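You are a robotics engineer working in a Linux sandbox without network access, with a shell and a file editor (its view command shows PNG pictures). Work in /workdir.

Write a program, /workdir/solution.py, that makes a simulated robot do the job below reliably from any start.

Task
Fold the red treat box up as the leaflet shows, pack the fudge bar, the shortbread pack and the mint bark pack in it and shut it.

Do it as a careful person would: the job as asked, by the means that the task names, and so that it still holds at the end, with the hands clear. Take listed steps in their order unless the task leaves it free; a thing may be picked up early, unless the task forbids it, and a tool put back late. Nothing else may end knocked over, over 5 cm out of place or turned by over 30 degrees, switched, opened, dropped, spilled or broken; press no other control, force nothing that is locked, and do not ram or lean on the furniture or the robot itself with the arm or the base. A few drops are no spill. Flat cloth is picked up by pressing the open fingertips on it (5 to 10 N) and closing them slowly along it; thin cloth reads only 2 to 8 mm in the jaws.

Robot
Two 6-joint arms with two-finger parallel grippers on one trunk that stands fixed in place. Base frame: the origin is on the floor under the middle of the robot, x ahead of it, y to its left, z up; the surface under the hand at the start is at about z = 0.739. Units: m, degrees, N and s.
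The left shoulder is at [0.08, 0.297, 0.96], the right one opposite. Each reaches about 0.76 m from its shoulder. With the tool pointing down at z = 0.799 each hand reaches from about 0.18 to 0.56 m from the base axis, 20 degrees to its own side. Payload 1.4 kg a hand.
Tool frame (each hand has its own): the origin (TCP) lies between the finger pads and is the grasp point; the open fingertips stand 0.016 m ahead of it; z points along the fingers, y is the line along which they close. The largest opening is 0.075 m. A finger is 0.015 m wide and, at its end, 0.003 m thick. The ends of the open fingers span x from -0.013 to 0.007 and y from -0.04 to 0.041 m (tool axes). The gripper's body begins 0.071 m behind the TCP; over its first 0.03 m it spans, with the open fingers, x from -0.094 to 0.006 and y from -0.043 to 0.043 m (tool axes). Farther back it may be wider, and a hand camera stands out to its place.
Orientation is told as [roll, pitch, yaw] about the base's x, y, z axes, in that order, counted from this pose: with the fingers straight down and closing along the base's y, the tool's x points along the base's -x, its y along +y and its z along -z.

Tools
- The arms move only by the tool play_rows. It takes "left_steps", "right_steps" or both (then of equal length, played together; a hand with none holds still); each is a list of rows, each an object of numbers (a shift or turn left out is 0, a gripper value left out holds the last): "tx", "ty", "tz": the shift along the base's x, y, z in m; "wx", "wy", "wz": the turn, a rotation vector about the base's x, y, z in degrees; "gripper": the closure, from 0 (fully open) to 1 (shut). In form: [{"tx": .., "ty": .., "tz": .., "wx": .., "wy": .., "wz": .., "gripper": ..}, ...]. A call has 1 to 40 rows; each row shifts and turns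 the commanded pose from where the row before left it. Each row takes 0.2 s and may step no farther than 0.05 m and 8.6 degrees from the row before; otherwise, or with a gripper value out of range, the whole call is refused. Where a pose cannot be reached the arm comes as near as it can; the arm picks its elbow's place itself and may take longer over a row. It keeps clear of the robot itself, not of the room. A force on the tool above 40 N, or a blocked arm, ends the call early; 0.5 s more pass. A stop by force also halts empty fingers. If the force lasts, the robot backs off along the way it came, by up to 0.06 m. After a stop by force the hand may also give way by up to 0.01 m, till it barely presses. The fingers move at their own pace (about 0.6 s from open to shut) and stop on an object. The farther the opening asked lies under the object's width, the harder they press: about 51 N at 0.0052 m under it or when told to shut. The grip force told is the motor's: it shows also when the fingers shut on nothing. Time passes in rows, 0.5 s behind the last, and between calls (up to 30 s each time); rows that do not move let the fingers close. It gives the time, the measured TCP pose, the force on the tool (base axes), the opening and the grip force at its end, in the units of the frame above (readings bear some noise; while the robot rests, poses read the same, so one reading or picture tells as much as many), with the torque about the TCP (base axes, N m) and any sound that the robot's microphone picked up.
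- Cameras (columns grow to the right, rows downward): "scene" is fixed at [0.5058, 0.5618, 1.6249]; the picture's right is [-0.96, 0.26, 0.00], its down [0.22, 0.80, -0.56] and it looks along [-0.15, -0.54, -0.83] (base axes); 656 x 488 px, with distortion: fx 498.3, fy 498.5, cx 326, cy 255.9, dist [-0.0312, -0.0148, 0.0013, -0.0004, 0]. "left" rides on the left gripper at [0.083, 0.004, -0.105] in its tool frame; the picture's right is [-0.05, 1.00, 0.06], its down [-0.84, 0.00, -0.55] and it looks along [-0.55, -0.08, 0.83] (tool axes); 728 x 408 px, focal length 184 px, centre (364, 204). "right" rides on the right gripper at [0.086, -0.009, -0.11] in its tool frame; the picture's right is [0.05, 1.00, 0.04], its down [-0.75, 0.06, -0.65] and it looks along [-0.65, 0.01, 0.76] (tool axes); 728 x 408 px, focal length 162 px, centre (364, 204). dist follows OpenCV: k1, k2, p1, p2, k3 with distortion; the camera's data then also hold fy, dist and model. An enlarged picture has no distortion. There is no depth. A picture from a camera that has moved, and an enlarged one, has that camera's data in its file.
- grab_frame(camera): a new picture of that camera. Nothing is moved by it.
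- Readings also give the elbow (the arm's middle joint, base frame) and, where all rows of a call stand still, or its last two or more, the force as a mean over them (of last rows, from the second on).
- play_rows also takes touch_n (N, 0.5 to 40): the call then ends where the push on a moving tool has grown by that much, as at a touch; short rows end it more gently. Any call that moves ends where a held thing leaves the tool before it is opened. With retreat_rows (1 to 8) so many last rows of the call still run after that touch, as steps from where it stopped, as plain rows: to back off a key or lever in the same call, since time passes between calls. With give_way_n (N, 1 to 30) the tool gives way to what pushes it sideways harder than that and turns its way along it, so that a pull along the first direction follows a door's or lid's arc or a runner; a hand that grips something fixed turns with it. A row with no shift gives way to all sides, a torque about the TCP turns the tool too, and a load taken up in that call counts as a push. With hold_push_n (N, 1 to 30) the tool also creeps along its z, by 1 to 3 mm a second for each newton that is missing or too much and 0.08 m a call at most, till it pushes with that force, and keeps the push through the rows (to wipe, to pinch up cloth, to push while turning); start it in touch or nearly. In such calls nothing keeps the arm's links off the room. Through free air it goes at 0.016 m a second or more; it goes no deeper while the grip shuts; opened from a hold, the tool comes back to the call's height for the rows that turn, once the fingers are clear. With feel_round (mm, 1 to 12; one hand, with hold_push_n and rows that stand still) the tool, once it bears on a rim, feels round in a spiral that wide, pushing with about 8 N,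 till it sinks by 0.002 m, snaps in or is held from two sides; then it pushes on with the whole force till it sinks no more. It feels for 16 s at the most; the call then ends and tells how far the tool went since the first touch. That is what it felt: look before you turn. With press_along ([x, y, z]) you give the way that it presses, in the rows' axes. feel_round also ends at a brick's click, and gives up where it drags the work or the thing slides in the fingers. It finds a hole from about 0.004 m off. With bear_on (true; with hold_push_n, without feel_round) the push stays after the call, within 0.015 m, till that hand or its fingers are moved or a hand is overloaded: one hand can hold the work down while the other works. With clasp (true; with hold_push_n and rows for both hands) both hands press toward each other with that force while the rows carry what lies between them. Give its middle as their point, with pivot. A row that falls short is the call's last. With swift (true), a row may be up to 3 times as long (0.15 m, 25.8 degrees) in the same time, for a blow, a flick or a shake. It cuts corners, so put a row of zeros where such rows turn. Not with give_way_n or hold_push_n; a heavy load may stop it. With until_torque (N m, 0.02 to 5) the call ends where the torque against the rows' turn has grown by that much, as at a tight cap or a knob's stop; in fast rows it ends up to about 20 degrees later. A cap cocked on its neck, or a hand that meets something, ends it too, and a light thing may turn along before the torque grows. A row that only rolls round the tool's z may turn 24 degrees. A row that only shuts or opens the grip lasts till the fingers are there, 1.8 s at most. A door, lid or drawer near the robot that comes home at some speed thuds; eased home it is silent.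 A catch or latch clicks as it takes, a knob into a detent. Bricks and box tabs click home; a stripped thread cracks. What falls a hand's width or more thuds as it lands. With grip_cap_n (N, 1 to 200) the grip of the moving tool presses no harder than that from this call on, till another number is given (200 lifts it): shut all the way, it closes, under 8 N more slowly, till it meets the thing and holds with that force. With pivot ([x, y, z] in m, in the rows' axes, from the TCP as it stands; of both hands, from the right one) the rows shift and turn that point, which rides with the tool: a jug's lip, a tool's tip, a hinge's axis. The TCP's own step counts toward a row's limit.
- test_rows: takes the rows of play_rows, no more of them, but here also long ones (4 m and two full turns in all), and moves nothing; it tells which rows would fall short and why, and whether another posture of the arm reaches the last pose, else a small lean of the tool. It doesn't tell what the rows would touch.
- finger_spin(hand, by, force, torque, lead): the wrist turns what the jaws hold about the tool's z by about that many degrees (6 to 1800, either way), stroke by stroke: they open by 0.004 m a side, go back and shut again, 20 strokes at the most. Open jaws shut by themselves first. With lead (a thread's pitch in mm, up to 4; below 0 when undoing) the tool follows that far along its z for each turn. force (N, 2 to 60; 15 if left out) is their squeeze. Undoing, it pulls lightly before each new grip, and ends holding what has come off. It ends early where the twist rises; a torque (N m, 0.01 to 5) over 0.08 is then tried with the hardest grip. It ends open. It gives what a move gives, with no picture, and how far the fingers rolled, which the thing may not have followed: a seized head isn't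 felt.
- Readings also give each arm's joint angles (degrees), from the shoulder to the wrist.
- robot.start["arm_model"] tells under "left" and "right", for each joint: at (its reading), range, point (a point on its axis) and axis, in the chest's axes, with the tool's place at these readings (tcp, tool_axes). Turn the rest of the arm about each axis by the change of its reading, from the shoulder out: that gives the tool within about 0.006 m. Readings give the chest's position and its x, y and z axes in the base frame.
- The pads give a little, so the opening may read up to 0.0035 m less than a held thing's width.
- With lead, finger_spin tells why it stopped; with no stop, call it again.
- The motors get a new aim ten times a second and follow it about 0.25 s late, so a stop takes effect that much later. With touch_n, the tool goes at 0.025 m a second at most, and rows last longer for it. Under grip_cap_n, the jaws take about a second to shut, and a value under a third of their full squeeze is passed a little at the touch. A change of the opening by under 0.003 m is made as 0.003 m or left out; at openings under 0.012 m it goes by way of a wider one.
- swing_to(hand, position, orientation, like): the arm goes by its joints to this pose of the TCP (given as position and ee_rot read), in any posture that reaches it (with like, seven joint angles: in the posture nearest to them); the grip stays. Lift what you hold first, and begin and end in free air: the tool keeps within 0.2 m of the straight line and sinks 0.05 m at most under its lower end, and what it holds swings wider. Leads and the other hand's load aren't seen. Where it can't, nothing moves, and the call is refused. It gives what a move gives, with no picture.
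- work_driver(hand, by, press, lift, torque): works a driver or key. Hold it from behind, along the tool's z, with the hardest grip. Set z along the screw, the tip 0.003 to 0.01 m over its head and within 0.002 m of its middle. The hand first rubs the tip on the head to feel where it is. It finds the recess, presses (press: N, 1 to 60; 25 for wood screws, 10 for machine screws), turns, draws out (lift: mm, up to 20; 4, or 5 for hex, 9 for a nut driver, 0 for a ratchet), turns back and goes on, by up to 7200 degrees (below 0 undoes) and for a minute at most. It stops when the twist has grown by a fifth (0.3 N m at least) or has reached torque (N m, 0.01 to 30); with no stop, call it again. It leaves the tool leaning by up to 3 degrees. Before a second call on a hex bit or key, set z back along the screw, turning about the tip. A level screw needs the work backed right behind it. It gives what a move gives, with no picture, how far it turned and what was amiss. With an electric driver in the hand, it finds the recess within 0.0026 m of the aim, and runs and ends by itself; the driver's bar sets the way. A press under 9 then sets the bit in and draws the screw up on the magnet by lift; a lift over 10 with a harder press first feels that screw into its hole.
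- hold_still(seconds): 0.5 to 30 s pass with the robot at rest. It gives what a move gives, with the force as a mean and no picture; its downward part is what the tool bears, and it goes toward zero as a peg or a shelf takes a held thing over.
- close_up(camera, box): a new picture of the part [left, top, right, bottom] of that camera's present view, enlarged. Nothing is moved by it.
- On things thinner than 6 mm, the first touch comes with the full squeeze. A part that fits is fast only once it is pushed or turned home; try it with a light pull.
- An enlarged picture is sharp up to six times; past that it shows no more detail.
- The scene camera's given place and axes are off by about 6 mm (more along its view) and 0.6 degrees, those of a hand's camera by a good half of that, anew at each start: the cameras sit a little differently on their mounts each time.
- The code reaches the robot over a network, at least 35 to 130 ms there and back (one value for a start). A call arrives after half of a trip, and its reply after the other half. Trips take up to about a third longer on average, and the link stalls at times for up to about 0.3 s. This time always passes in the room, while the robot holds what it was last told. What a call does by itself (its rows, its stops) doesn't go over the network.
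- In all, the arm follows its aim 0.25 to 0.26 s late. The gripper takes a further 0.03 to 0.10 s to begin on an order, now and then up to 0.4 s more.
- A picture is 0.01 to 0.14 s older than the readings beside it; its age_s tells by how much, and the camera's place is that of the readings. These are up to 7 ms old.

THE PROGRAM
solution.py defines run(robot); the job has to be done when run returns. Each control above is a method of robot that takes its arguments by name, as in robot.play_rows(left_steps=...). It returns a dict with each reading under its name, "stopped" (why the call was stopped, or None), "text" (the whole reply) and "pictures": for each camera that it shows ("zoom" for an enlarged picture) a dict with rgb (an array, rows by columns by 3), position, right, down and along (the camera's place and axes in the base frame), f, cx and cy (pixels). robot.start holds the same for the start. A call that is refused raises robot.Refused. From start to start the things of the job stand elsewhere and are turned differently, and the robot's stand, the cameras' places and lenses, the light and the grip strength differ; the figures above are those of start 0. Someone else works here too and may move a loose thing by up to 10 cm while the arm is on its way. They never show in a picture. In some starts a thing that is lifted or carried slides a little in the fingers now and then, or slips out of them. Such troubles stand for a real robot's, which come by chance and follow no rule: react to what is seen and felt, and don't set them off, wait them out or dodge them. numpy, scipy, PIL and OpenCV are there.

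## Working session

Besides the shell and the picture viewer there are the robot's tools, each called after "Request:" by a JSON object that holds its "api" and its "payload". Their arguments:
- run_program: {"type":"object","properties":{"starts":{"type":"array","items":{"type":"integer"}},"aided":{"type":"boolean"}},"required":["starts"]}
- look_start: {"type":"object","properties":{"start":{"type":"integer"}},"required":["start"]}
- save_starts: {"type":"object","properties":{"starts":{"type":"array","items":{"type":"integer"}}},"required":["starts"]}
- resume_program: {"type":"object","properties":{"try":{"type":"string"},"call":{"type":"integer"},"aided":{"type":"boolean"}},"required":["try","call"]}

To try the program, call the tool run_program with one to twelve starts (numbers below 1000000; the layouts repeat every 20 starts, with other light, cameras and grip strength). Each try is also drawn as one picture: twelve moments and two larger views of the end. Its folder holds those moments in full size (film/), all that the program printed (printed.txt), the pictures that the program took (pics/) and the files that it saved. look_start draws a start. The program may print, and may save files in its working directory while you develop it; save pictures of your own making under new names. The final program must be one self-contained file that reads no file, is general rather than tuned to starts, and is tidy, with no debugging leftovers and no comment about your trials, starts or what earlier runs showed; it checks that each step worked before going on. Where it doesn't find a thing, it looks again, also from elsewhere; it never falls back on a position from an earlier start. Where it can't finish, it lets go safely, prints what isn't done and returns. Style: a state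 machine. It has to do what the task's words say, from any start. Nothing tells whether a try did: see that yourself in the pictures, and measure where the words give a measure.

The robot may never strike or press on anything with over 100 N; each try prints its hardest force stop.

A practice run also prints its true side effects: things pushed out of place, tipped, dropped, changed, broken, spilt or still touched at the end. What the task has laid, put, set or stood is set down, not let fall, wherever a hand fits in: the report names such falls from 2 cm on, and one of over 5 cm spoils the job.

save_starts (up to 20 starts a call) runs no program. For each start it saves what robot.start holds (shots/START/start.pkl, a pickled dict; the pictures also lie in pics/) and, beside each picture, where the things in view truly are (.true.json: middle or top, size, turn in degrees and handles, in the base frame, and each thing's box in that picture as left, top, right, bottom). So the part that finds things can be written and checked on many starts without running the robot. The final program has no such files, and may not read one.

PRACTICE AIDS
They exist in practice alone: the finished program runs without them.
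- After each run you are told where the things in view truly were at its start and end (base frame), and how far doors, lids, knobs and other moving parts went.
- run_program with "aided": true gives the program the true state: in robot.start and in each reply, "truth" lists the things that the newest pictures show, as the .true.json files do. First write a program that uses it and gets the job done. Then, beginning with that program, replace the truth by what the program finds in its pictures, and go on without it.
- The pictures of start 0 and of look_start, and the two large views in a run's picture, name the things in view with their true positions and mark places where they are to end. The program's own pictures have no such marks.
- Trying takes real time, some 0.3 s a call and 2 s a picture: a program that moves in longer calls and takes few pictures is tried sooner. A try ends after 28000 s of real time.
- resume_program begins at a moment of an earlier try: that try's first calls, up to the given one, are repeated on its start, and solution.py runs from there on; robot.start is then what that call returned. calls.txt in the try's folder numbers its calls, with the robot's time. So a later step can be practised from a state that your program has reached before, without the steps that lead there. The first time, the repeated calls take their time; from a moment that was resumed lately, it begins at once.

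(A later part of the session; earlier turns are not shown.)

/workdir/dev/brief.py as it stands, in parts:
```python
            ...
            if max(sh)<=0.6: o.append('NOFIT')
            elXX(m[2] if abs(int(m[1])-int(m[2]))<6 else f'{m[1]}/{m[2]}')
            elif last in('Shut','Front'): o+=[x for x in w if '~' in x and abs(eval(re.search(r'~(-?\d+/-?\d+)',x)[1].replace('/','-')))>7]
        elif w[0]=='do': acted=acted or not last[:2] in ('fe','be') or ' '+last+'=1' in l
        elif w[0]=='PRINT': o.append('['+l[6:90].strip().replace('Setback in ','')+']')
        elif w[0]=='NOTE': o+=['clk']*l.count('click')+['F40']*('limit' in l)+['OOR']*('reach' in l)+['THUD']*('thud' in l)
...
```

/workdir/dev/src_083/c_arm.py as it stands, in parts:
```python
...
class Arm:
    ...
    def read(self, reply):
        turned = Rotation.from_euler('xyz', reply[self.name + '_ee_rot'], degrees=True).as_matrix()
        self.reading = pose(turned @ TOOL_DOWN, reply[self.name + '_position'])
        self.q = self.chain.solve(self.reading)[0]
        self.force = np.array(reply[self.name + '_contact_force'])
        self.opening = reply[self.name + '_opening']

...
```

```bash
cd /workdir; ls dev; ls -d */ 
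```

```text
L.py
M.py
a.png
all.sh
all.txt
b.png
body.pkl
brief.py
cal1.pkl
cal1.py
cal11.pkl
cal12.pkl
cal18.pkl
cal2.py
cal3.py
cal4.py
calvals.py
colfit.py
dry.py
e1.py
e10.py
e11.py
e12.py
e13.py
e14.py
e15.py
e16.py
e17.py
e18.py
e19.py
e2.py
e20.py
e3.py
e4.py
e5.py
e6.py
e7.py
e8.py
e9.py
ed.py
folds.py
fr.py
fr2.py
geo.py
go.sh
m0.png
m1.png
mk.py
mock.py
mont.py
old_arm.py
old_kin.py
outline.py
p1.py
p2.py
p3.py
plot.py
poses.pkl
probe.py
py
rect.py
scan.py
seg.sh
show.sh
sol_072.py
src_076
src_083
src_v1
sum.sh
t.py
t2.py
t3.py
t4.py
t5.py
tail.py
tail0.py
touch.py
v1.py
v2.py
v3.py
v4.py
why.py
x0.py
x1.py
x2.py
x3.py
dev/
pics/
runs/
shots/
src/
start0/
```

```bash
cd /workdir && python3 - <<'E'
s=open('dev/brief.py').read()
s=s.replace("elXX(m[2]","elif m: o.append(m[2]")
s=s.replace("        elif w[0]=='do': acted=acted or not last[:2] in ('fe','be') or ' '+last+'=1' in l\n","")
open('dev/brief.py','w').write(s)
E
python3 dev/brief.py 088; cp -r src dev/src_088
```

```text
088_start11 |80 side+ 22 33 63 83 90 |147 ^mbp |165 Drag |176 side- 22 30 42 65 84 90 |256 fe+ 4/-34 10/-34 -9 84 |302 fe- 84 |325 inner 6 11 |351 Front clk clk |404 be+ 85 |427 be- 87 |450 wing+ 28 78 94 |491 wing- 28 77 86 92 |546 flap 30 60 |572 Lift |595 Stand |614 mbp |634 sp |655 ^fb [act: a hand fell short of its path.] |697 fb |716 Shut END 767 t1390 lid=95 flap=85 

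088_start12 |81 side- 20 31 42 72 86 92 |161 Drag |172 side+ 8 13 26 34 63 82 86 |257 fe+ 87 |280 fe- 85 |303 inner 5 |317 Front clk clk |361 be+ 82 |383 be- 83 |405 wing+ 7 31 78 87 92 |468 wing- 25 78 92 |512 flap 23 55 |538 Lift |561 Stand |580 mbp |601 sp |623 ^fb |644 fb |665 Shut flap~62/91 END 746 t1312 lid=95 flap=85 inner=96 top=83 

088_start14 |80 side+ 20 27 39 63 79 85 |160 ^mbp [act: a hand fell short of its path.] |203 Drag |214 side- 18 33 65 82 86 |280 fe+ 86 |303 fe- 79 |326 inner 6 |340 Front clk clk top~90/81* inner~90/98* |379 be+ -10 82 |401 be- 80 |424 wing+ 29 79 88 93 |479 wing- 22 75 90 |520 flap 27 59 |546 Lift |569 Stand |588 mbp |608 ^sp |628 sp |647 fb |668 Shut top~90/81* inner~90/98* top~90/81* inner~90/98* END 712 t1220 top=81 inner=98 

088_start15 |81 side+ 0 8 10 19 23/29 37 63 83 87 |198 ^mbp |217 ^fb |236 Drag |247 side- 20 31 63 80 86 |319 fe+ 83 |342 fe- 87 |364 inner 4 9 |390 Front clk clk top~90/81* inner~90/98* |429 be+ 82 |452 be- 86 |475 wing+ 17 38 87 94 |526 wing- 25 39 83 90 |579 flap 26 58 |605 Lift |628 Stand |647 mbp |668 sp |689 fb |712 Shut top~90/81* inner~90/98* top~90/81* inner~90/98* END 757 t1330 top=81 inner=98 wing+=94 

088_start16 |80 side+ 20 33 62 80 86 |146 ^fb |165 Drag |178 side- 0 17 30 38 58 78 88 |278 fe+ 89 |301 fe- 85 |324 inner 6 14 |350 Front be-~-18/-4* clk clk front~97/89 |404 be+ 83 |427 be- 81 |450 wing+ 28 43 81 90 |501 wing- 29 76 92 |542 flap 29 56 |568 Lift |591 Stand |610 mbp |633 sp |654 fb |676 Shut END 719 t1293 lid=95 flap=85 

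088_start17 |80 side+ 23 34 62 81 88 |146 Drag |159 side- 24 34 63 82 87 |223 fe+ 86 |245 fe- 84 |268 inner 5 11 |294 Front be-~-9/0* clk clk top~90/81* inner~90/98* |334 be+ 83 |357 be- 83 |380 wing+ 9 34 58 91 92 |444 wing- 17 29 59 89 94 |510 flap 29 60 |536 Lift |559 Stand |585 mbp |608 sp |631 fb |655 Shut top~90/81* inner~90/98* top~90/81* inner~90/98* top~90/81 inner~90/98* END 712 t1255 lid=95 flap=85 inner=98 top=81 

088_start18 |81 side+ 17 29 60 80 86 |153 ^mbp [act: the mint bark pack is not in the jaws.] |189 Drag |200 side- 0 7 20 33 59 82 87 |287 fe+ 86 |310 fe- 81 |333 inner 5 10 |359 Front clk clk |407 be+ 88 |430 be- 108/83 83 |457 wing+ 24 62 86 92 |513 wing- 8 19 31 58 89 |577 flap 23 56 |603 Lift |626 Stand |645 mbp |667 sp |690 fb |713 Shut END 770 t1317 lid=94 flap=85 
```

```bash
cd /workdir && cat src/a_kin.py src/b_box.py src/c_arm.py
```

```text
import itertools
import math
import re
from contextlib import suppress
from typing import NamedTuple

import cv2
import numpy as np
from scipy import ndimage
from scipy.spatial import KDTree
from scipy.spatial.transform import Rotation

MM = 0.001
UP = np.array([0.0, 0.0, 1.0])
TOOL_DOWN = np.diag([-1.0, 1.0, -1.0])


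def unit(v):
    v = np.asarray(v, float)
    return v / np.linalg.norm(v, axis=-1, keepdims=True)


def cos(degrees):
    return math.cos(math.radians(degrees))


def sin(degrees):
    return math.sin(math.radians(degrees))


def asin(ratio):
    return math.degrees(math.asin(max(-1, min(ratio, 1))))


def heading(T):
    return math.degrees(math.atan2(T[1, 0], T[0, 0]))


def rotvec_matrix(w):
    return cv2.Rodrigues(np.asarray(w, float))[0]


def matrix_rotvec(R):
    return Rotation.from_matrix(R).as_rotvec()


def turn(axis, degrees):
    return rotvec_matrix(unit(axis) * math.radians(degrees))


def pose(R=None, p=None):
    R = np.eye(3) if R is None else R
    p = np.zeros(3) if p is None else np.asarray(p, float)
    T = np.zeros(np.broadcast_shapes(R.shape[:-2], p.shape[:-1]) + (4, 4))
    T[..., :3, :3], T[..., :3, 3], T[..., 3, 3] = R, p, 1
    return T


def inverse(T):
    R = np.swapaxes(T[..., :3, :3], -1, -2)
    return pose(R, -(R @ T[..., :3, 3:])[..., 0])


def apply(T, points):
    """A point, or rows of points, moved by a pose or by each of a stack of poses."""
    points = np.asarray(points, float)
    if points.ndim == 1:
        return T[..., :3, :3] @ points + T[..., :3, 3]
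    return points @ np.swapaxes(T[..., :3, :3], -1, -2) + T[..., None, :3, 3]


def about(point, axis, degrees):
    R = turn(axis, degrees)
    return pose(R, np.asarray(point, float) - R @ point)


def blend(A, B, s):
    w = matrix_rotvec(B[:3, :3] @ A[:3, :3].T)
    return pose(rotvec_matrix(w * s) @ A[:3, :3], A[:3, 3] + s * (B[:3, 3] - A[:3, 3]))


def gap(A, B):
    """Shift and rotation vector (radians) that lead from pose A to pose B."""
    return np.r_[B[:3, 3] - A[:3, 3], matrix_rotvec(B[:3, :3] @ A[:3, :3].T)]


def spin(axis, angle):
    """Rotation matrices about the x (0), y (1) or z (2) axis for an array of angles."""
    angle = np.asarray(angle, float)
    R = np.zeros(angle.shape + (3, 3))
    i, j = (axis + 1) % 3, (axis + 2) % 3
    R[..., axis, axis] = 1
    R[..., i, i] = R[..., j, j] = np.cos(angle)
    R[..., j, i] = np.sin(angle)
    R[..., i, j] = -R[..., j, i]
    return R


class Chain:
    """Closed-form kinematics of one arm. Joint angles are in radians; all methods take stacks, too."""
    JOINTS = [0, 1, 3, 4, 5, 6]
    SHOULDER = np.array([0.02, 0, 0])
    UPPER = np.array([0, 0, 0.264])
    FORE = np.array([0.245, 0, 0.06])
    NECK = np.array([0, 0, -0.074])
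    WRIST = np.array([-0.044, 0, -0.1663])

    def __init__(self, model, chest):
        self.low, self.high = np.radians(model['range'])[self.JOINTS].T
        self.root = np.array(chest) + np.array(model['point'][0]) * [1, 1, 0]
        self.side = np.sign(self.root[1])

    def links(self, q):
        """Poses of the upper arm, the forearm, the neck (at the wrist) and the tool."""
        q = np.moveaxis(np.asarray(q, float), -1, 0)
        yaw = spin(2, -self.side * q[0])
        upper = pose(yaw @ spin(1, q[1]), self.root + yaw @ self.SHOULDER)
        fore = upper @ pose(spin(1, q[2] - math.pi / 2), self.UPPER)
        neck = fore @ pose(spin(1, q[3] - math.pi / 2), self.FORE) @ pose(None, self.NECK)
        hand = spin(0, self.side * (q[4] - math.pi / 2)) @ spin(2, self.side * q[5]) @ TOOL_DOWN
        return upper, fore, neck, neck @ pose(hand, -hand @ self.WRIST)

    def forward(self, q):
        return self.links(q)[3]

    def axes(self, q):
        """The tool's pose, a point on each joint's axis and the axes."""
        upper, fore, neck, tool = self.links(q)
        across, wrist = upper[..., :3, 1], neck[..., :3, 3]
        points = self.root, upper[..., :3, 3], fore[..., :3, 3], apply(fore, self.FORE), wrist, wrist
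        axes = -self.side * UP, across, across, across, self.side * neck[..., :3, 0], -self.side * tool[..., :3, 2]
        return tool, np.stack(np.broadcast_arrays(*points), -2), np.stack(np.broadcast_arrays(*axes), -2)

    def solve(self, tool):
        """Joint angles for a tool pose and the least room that they have to a joint's end."""
        R = tool[..., :3, :3]
        wrist = tool[..., :3, 3] + R @ self.WRIST - self.root
        azimuth = np.arctan2(wrist[..., 1], wrist[..., 0])
        local = spin(2, -azimuth) @ R @ TOOL_DOWN
        pitch = np.arctan2(local[..., 0, 2], local[..., 2, 2])
        hand = spin(1, -pitch) @ local
        out = np.hypot(wrist[..., 0], wrist[..., 1]) - self.SHOULDER[0] - self.NECK[2] * np.sin(pitch)
        up = wrist[..., 2] - self.NECK[2] * np.cos(pitch)
        a, b, c = self.UPPER[2], np.linalg.norm(self.FORE), np.hypot(out, up)
        shoulder = np.arctan2(out, up) - np.arccos(np.clip((a * a + c * c - b * b) / (2 * a * c), -1, 1))
        elbow = np.arccos(np.clip((c * c - a * a - b * b) / (2 * a * b), -1, 1)) + math.asin(self.FORE[2] / b)
        q = np.stack([-self.side * azimuth, shoulder, elbow, pitch + math.pi - shoulder - elbow,
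                      math.pi / 2 + self.side * np.arctan2(-hand[..., 1, 2], hand[..., 2, 2]),
                      self.side * np.arctan2(-hand[..., 0, 1], hand[..., 0, 0])], axis=-1)
        return q, np.minimum(np.minimum(q - self.low, self.high - q).min(axis=-1), 20 * (a + b - c))


# The blank in its own frame, in mm: u across, v from the front wall to the lid, w up.
HALF_CARD = 1.5


def mirrored(outline):
    return [(-u, v) for u, v in reversed(outline)]


def symmetric(half):
    return half + mirrored(half)


def build_panels():
    """name: (parent, a point on the crease, the crease's axis, anticlockwise outline)"""
    east, west = (1, 0, 0), (-1, 0, 0)
    panels = {
        'base': (None, None, None, symmetric([(86.5, -91.6), (86.5, 91.6)])),
        'front': ('base', (0, -91.6), west, symmetric([(88, -140.5), (88, -96), (86.5, -91.6)])),
        'top': ('front', (0, -140.5), west, symmetric([(84.5, -147.5), (84.5, -140.5)])),
        'inner': ('top', (0, -147.5), west, symmetric(
            [(29.5, -194.2), (33, -197.2), (63.5, -197.2), (67, -194.2), (81, -194.2), (84.5, -147.5)])),
        'back': ('base', (0, 91.6), east, symmetric([(86.5, 91.6), (86.5, 140.7)])),
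        'lid': ('back', (0, 140.7), east, symmetric([(82.2, 140.7), (82.2, 313.8)])),
        'flap': ('lid', (0, 313.8), east, symmetric([(77, 313.8), (65.5, 354)])),
    }
    right = {
        'side': ('base', (86.5, 0), (0, -1, 0),
                 [(86.5, -88.3), (135.6, -88.3), (135.6, 88.3), (86.5, 88.3)]),
        'front ear': ('side', (0, -88.3), west,
                      [(90, -147.2), (123.8, -147.2), (133.7, -127.7), (133.7, -88.3), (90, -88.3)]),
        'back ear': ('side', (0, 88.3), east,
                     [(90, 88.3), (133.7, 88.3), (133.7, 124.8), (123.8, 144.3), (90, 144.3)]),
        'wing': ('lid', (82.2, 0), (0, -1, 0),
                 [(82.2, 147), (90, 149), (98, 153.7), (106.5, 163), (115, 176), (122.8, 191.5),
                  (122.8, 290.5), (82.2, 306.5)]),
    }
    for name, (parent, (u, v), axis, outline) in right.items():
        panels[name + '+'] = (parent + '+' * (parent == 'side'), (u, v), axis, outline)
        panels[name + '-'] = (parent + '-' * (parent == 'side'), (-u, v), (axis[0], -axis[1], 0),
                              mirrored(outline))
    return panels


PANELS = build_panels()
CREASES = list(PANELS)[1:]


def lineage(name):
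    """A panel and the panels that it hangs on."""
    return [name] + lineage(PANELS[name][0]) if name else []


def panel_poses(angles):
    """Pose of each panel in the box frame (m) for the given crease angles (degrees)."""
    poses = {}
    for name, (parent, point, axis, _) in PANELS.items():
        poses[name] = np.eye(4) if parent is None else \
            poses[parent] @ about(np.r_[point, 0] * MM, axis, angles.get(name, 0.0))
    return poses


def build_surfaces(spacing=5.0):
    """Each panel's bounding planes and which of them show bare card; points and tangents along its outline."""
    slabs, rim = {}, []
    for index, (name, panel) in enumerate(PANELS.items()):
        outline = np.array(panel[3])
        corners = np.sort(cv2.convexHull(outline.astype(np.float32), returnPoints=False).ravel())
        planes, bare = [(0, 0, 1, HALF_CARD * MM), (0, 0, -1, HALF_CARD * MM)], [False, False]
        for i, j in zip(corners, np.roll(corners, -1)):
            a, b = outline[i], outline[j]
            tangent = unit(b - a)
            normal = np.array([tangent[1], -tangent[0]])
            planes.append((*normal, 0, normal @ a * MM))
            outward = normal * np.sign(a)
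            bare.append(outward[0] > 0.5 if name[-1] in '+-' else name in ('flap', 'inner') and outward[1] > 0.9)
            count = int(np.linalg.norm(b - a) / spacing) if (j - i) % len(outline) == 1 else 0
            rim += [(index, *(a + (b - a) * (n + 0.5) / count) * MM, 0, *tangent, 0) for n in range(count)]
        slabs[name] = np.array(planes), np.array(bare)
    rim = np.array(rim)
    return slabs, rim[:, 0].astype(int), rim[:, 1:4], rim[:, 4:]


SLABS, RIM_PANEL, RIM_POINT, RIM_TANGENT = build_surfaces()
RIM_MOVED_BY = np.array([[crease in lineage(name) for crease in CREASES] for name in PANELS])[RIM_PANEL]


def moved_by(creases):
    """Which of the outline's points move with any of the creases."""
    return RIM_MOVED_BY[:, [CREASES.index(name) for name in creases]].any(axis=1)


def panel_frames(box, angles):
    return box @ np.array(list(panel_poses(angles).values()))


def rim_points(frames):
    return (frames[RIM_PANEL, :3, :3] @ RIM_POINT[..., None])[..., 0] + frames[RIM_PANEL, :3, 3]


def cast(frames, origin, rays):
    """For rays from one point: 1 where they meet red card first, 0 where a bare edge or nothing."""
    flat = rays.reshape(-1, 3).T.astype(np.float32)
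    nearness, red = np.zeros((2, flat.shape[1]), np.float32)
    for T, (planes, bare) in zip(frames, SLABS.values()):
        normals = planes[:, :3] @ T[:3, :3].T
        depth = planes[:, 3] - normals @ (origin - T[:3, 3])
        crossings = (normals / depth[:, None]).astype(np.float32) @ flat
        entry = crossings[depth < 0].min(axis=0, initial=np.inf)
        hit = entry > np.maximum(crossings[depth > 0].max(axis=0), nearness)
        nearness[hit] = entry[hit]
        red[hit] = (crossings[(depth < 0) & bare].min(axis=0, initial=np.inf) > entry)[hit]
    return red.reshape(rays.shape[:-1])


class View:
    """A picture with its camera; the pose has x right, y down and z along the view."""

    def __init__(self, picture):
        axes = np.array([picture['right'], picture['down'], picture['along']]).T
        self.told = pose(Rotation.from_matrix(axes).as_matrix(), picture['position'])
        self.pose = self.told.copy()
        self.focal = np.array([picture['f'], picture.get('fy', picture['f'])])
        self.centre = np.array([picture['cx'], picture['cy']]) - 0.5
        self.rgb = picture['rgb']
        self.size = np.array(self.rgb.shape[1::-1])
        if 'dist' in picture:
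            matrix = np.r_[np.c_[np.diag(self.focal), self.centre], [[0, 0, 1]]]
            self.rgb = cv2.undistort(self.rgb, matrix, np.array(picture['dist'], float))

    def project(self, points):
        local = (np.asarray(points, float) - self.pose[:3, 3]) @ self.pose[:3, :3]
        return local[..., :2] / np.maximum(local[..., 2:], 1e-5) * self.focal + self.centre

    def rays(self, pixels):
        flat = (pixels - self.centre) / self.focal
        return unit(flat @ self.pose[:3, :2].T + self.pose[:3, 2])

    def inside(self, pixels, margin=2):
        return ((pixels >= margin) & (pixels <= self.size - 1 - margin)).all(axis=-1)


def sample(image, pixels):
    grid = np.clip(pixels, -1e4, 1e4).astype(np.float32).reshape(len(pixels), -1, 2)
    values = cv2.remap(image, grid, None, cv2.INTER_LINEAR, borderMode=cv2.BORDER_REPLICATE)
    return values.reshape(pixels.shape[:-1] + image.shape[2:])


HANDS = ('left', 'right')
OTHER = {'left': 'right', 'right': 'left'}
TIP = 0.016
FULL_OPENING = 0.075


# The arm as capsules, in mm: link, two ends, radius.
LIMBS = np.array([(3, 7, 0, 12, -50, 0, -59, 8), (3, 3, 56, -83, 3, -56, -83, 6), (3, -92, 64, -76, -92, -64, -76, 8),
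                  (3, -45, 0, -120, -45, 0, -168, 31), (3, -8, 0, -118, 98, 0, -122, 10),
                  (2, 27, 0, 14, 73, 0, -4, 32), (2, 72, 0, 22, -3, 0, 62, 31), (2, 9, 1, 62, 9, -1, 62, 48),
                  (1, 30, 0, 61, 250, 0, 55, 33), (0, 0, 0, 0, 0, 0, 264, 36)])
LIMB_BEADS = 0, 0, 0, 3, 9, 3, 3, 1, 10, 9
TRUNK_FRONT = 0.162
PLATE_HEIGHTS = 0.82, 0.85


def segment_distance(a0, a1, b0, b1):
    u, v, w = a1 - a0, b1 - b0, a0 - b0
    uu, uv, vv, uw, vw = ((x * y).sum(-1) for x, y in ((u, u), (u, v), (v, v), (u, w), (v, w)))
    s = np.clip((uv * vw - vv * uw) / (uu * vv - uv * uv + 1e-14), 0, 1)
    t = np.clip((uv * s + vw) / vv, 0, 1)
    s = np.clip((uv * t - uw) / uu, 0, 1)
    return np.linalg.norm(w + s[..., None] * u - t[..., None] * v, axis=-1)


def limb_ends(chain, q):
    """Both ends of every capsule, shaped (..., capsule, 2, 3)."""
    frames = np.stack(chain.links(q), axis=-3)[..., LIMBS[:, 0], :, :]
    ends = LIMBS[:, 1:7].reshape(-1, 2, 3) * MM
    return ends @ np.swapaxes(frames[..., :3, :3], -1, -2) + frames[..., None, :3, 3]


def arms_clearance(one, other):
    a, b = one[..., :, None, :, :], other[..., None, :, :, :]
    distance = segment_distance(a[..., 0, :], a[..., 1, :], b[..., 0, :], b[..., 1, :])
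    return (distance - (LIMBS[:, 7, None] + LIMBS[:, 7]) * MM).min(axis=(-1, -2))


def trunk_clearance(ends):
    """How far hand and wrist keep from the plate that the arms stand on, and from the shoulders above it."""
    x, y, z = np.moveaxis(ends[..., :8, :, :], -1, 0)
    ahead, above = x - TRUNK_FRONT + np.maximum(np.abs(y) - 0.42, 0) * 3, z - 0.905
    plate = np.hypot(np.maximum(ahead, 0), np.maximum(above, 0)) + np.minimum(np.maximum(ahead, above), 0)
    return (np.minimum(plate, ahead + 0.07) - LIMBS[:8, 7, None] * MM).min(axis=(-1, -2))


class Arm:
    """One arm: its readings, its commanded pose and the errors that lie between them and the truth.

    Poses that the rest of the program deals in are true poses of the fingertip frame, which is the
    tool frame moved to the end of the fingers."""
    # Base shift and tilt, joint offsets, sag per N m, camera shift and tilt, posture-bound rest.
    ERROR_MEAN = np.r_[np.zeros(12), np.radians([0, 0.03, 0.06, 0.6, 0.6, 0.6]), np.zeros(12)]
    ERROR_SPREAD = np.r_[[0.006] * 3, np.radians([0.8, 1.0, 0.3]), np.radians([1, 1.2, 1.2, 1.5, 2, 1.5]),
                         np.radians([0.001, 0.05, 0.08, 0.2, 0.4, 0.4]), [0.004, 0.003, 0.008],
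                         np.radians([0.4] * 3), [0.0009] * 3, np.radians([0.2] * 3)]
    FRICTION_LAG = np.radians([0.35, 0.55, 0.27, 0.58, 0.62, 0.6])
    LAG_PER_NM = np.radians([0, 0.055, 0.12, 0.28, 0.2, 0])
    STIFFNESS = np.array([78.0, 76.0, 74.0, 9.0, 9.0, 9.0])
    WEIGHTS = 9.81 * np.array([0, 1.47, 0.98, 0.47, 0.40, 0.6])
    MASS_SHARES = np.diag([1, 0.5, 0.5, 0.3, 0, 0]) + np.diag([0, 0.5, 0.5, 0.7, 1], 1)

    def __init__(self, name, start):
        self.name = name
        self.chain = Chain(start['arm_model'][name], start['chest position'])
        self.errors = self.ERROR_MEAN.copy()
        self.push = np.zeros(6)
        self.lead = np.zeros(6)
        self.read(start)
        self.commanded = self.reading.copy()
        self.aim = self.q.copy()
        self.jaws = self.opening
        self.mount = inverse(self.reading) @ View(start['pictures'][name]).told

    def read(self, reply):
        turned = Rotation.from_euler('xyz', reply[self.name + '_ee_rot'], degrees=True).as_matrix()
        self.reading = pose(turned @ TOOL_DOWN, reply[self.name + '_position'])
        self.q = self.chain.solve(self.reading)[0]
        self.force = np.array(reply[self.name + '_contact_force'])
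        self.opening = reply[self.name + '_opening']

    def gravity_torque(self, q):
        tool, points, axes = self.chain.axes(q)
        centres = self.MASS_SHARES @ points
        centres[..., 5, :] = apply(tool, [-0.04, 0, -0.075])
        outward = np.triu(np.ones((6, 6))) * self.WEIGHTS
        lever = outward @ centres - points * outward.sum(axis=1)[:, None]
        return lever[..., 0] * axes[..., 1] - lever[..., 1] * axes[..., 0]

    def push_torque(self, q, push):
        """Joint torques for a push: a force and where it acts in the fingertip frame."""
        tool, points, axes = self.chain.axes(q)
        contact = apply(tool, [0, 0, TIP]) + (tool[..., :3, :3] @ push[..., 3:, None])[..., 0]
        return (np.cross(axes, contact[..., None, :] - points) * push[..., None, :3]).sum(axis=-1)

    def strain(self, q, push):
        """How far the joints must be sent beyond q for a push."""
        return self.push_torque(q, push) / self.STIFFNESS

    def loaded(self):
        """The joint readings less what the links give under the present push."""
        return self.q - self.push_torque(self.q, self.push) * self.ERROR_MEAN[12:18]

    def lag(self, q):
        return self.FRICTION_LAG + self.LAG_PER_NM * np.abs(self.gravity_torque(q))

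    def wrist_pose(self, q, errors=None):
        e = self.errors if errors is None else errors
        bent = self.chain.forward(q + e[6:12] + e[12:18] * self.gravity_torque(q))
        shoulder = self.chain.root - 0.041 * UP
        tilt = rotvec_matrix(e[3:6])
        return pose(tilt, shoulder - tilt @ shoulder + e[:3]) @ bent @ pose(rotvec_matrix(e[27:30]), e[24:27])

    def camera_pose(self, errors=None):
        e = self.errors if errors is None else errors
        shifted = pose(rotvec_matrix(e[21:24]) @ self.mount[:3, :3], self.mount[:3, 3] + e[18:21])
        return self.wrist_pose(self.loaded(), e) @ shifted

    def tip_pose(self, q=None):
        return self.wrist_pose(self.loaded() if q is None else q) @ pose(None, [0, 0, TIP])

    def miss(self, point=(0, 0, 0)):
        """How far a point of the fingertip frame is from where it was sent."""
        return apply(self.tip_pose(), point) - apply(self.tip_pose(self.aim), point)

    def joints_for(self, target):
        """Joint readings at which the fingertips are truly at the target, and their room."""
        q, room = self.chain.solve(target @ pose(None, [0, 0, -TIP]))
        for _ in range(3):
            q, room = self.chain.solve(target @ inverse(self.tip_pose(q)) @ self.chain.forward(q))
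        return q, room
```

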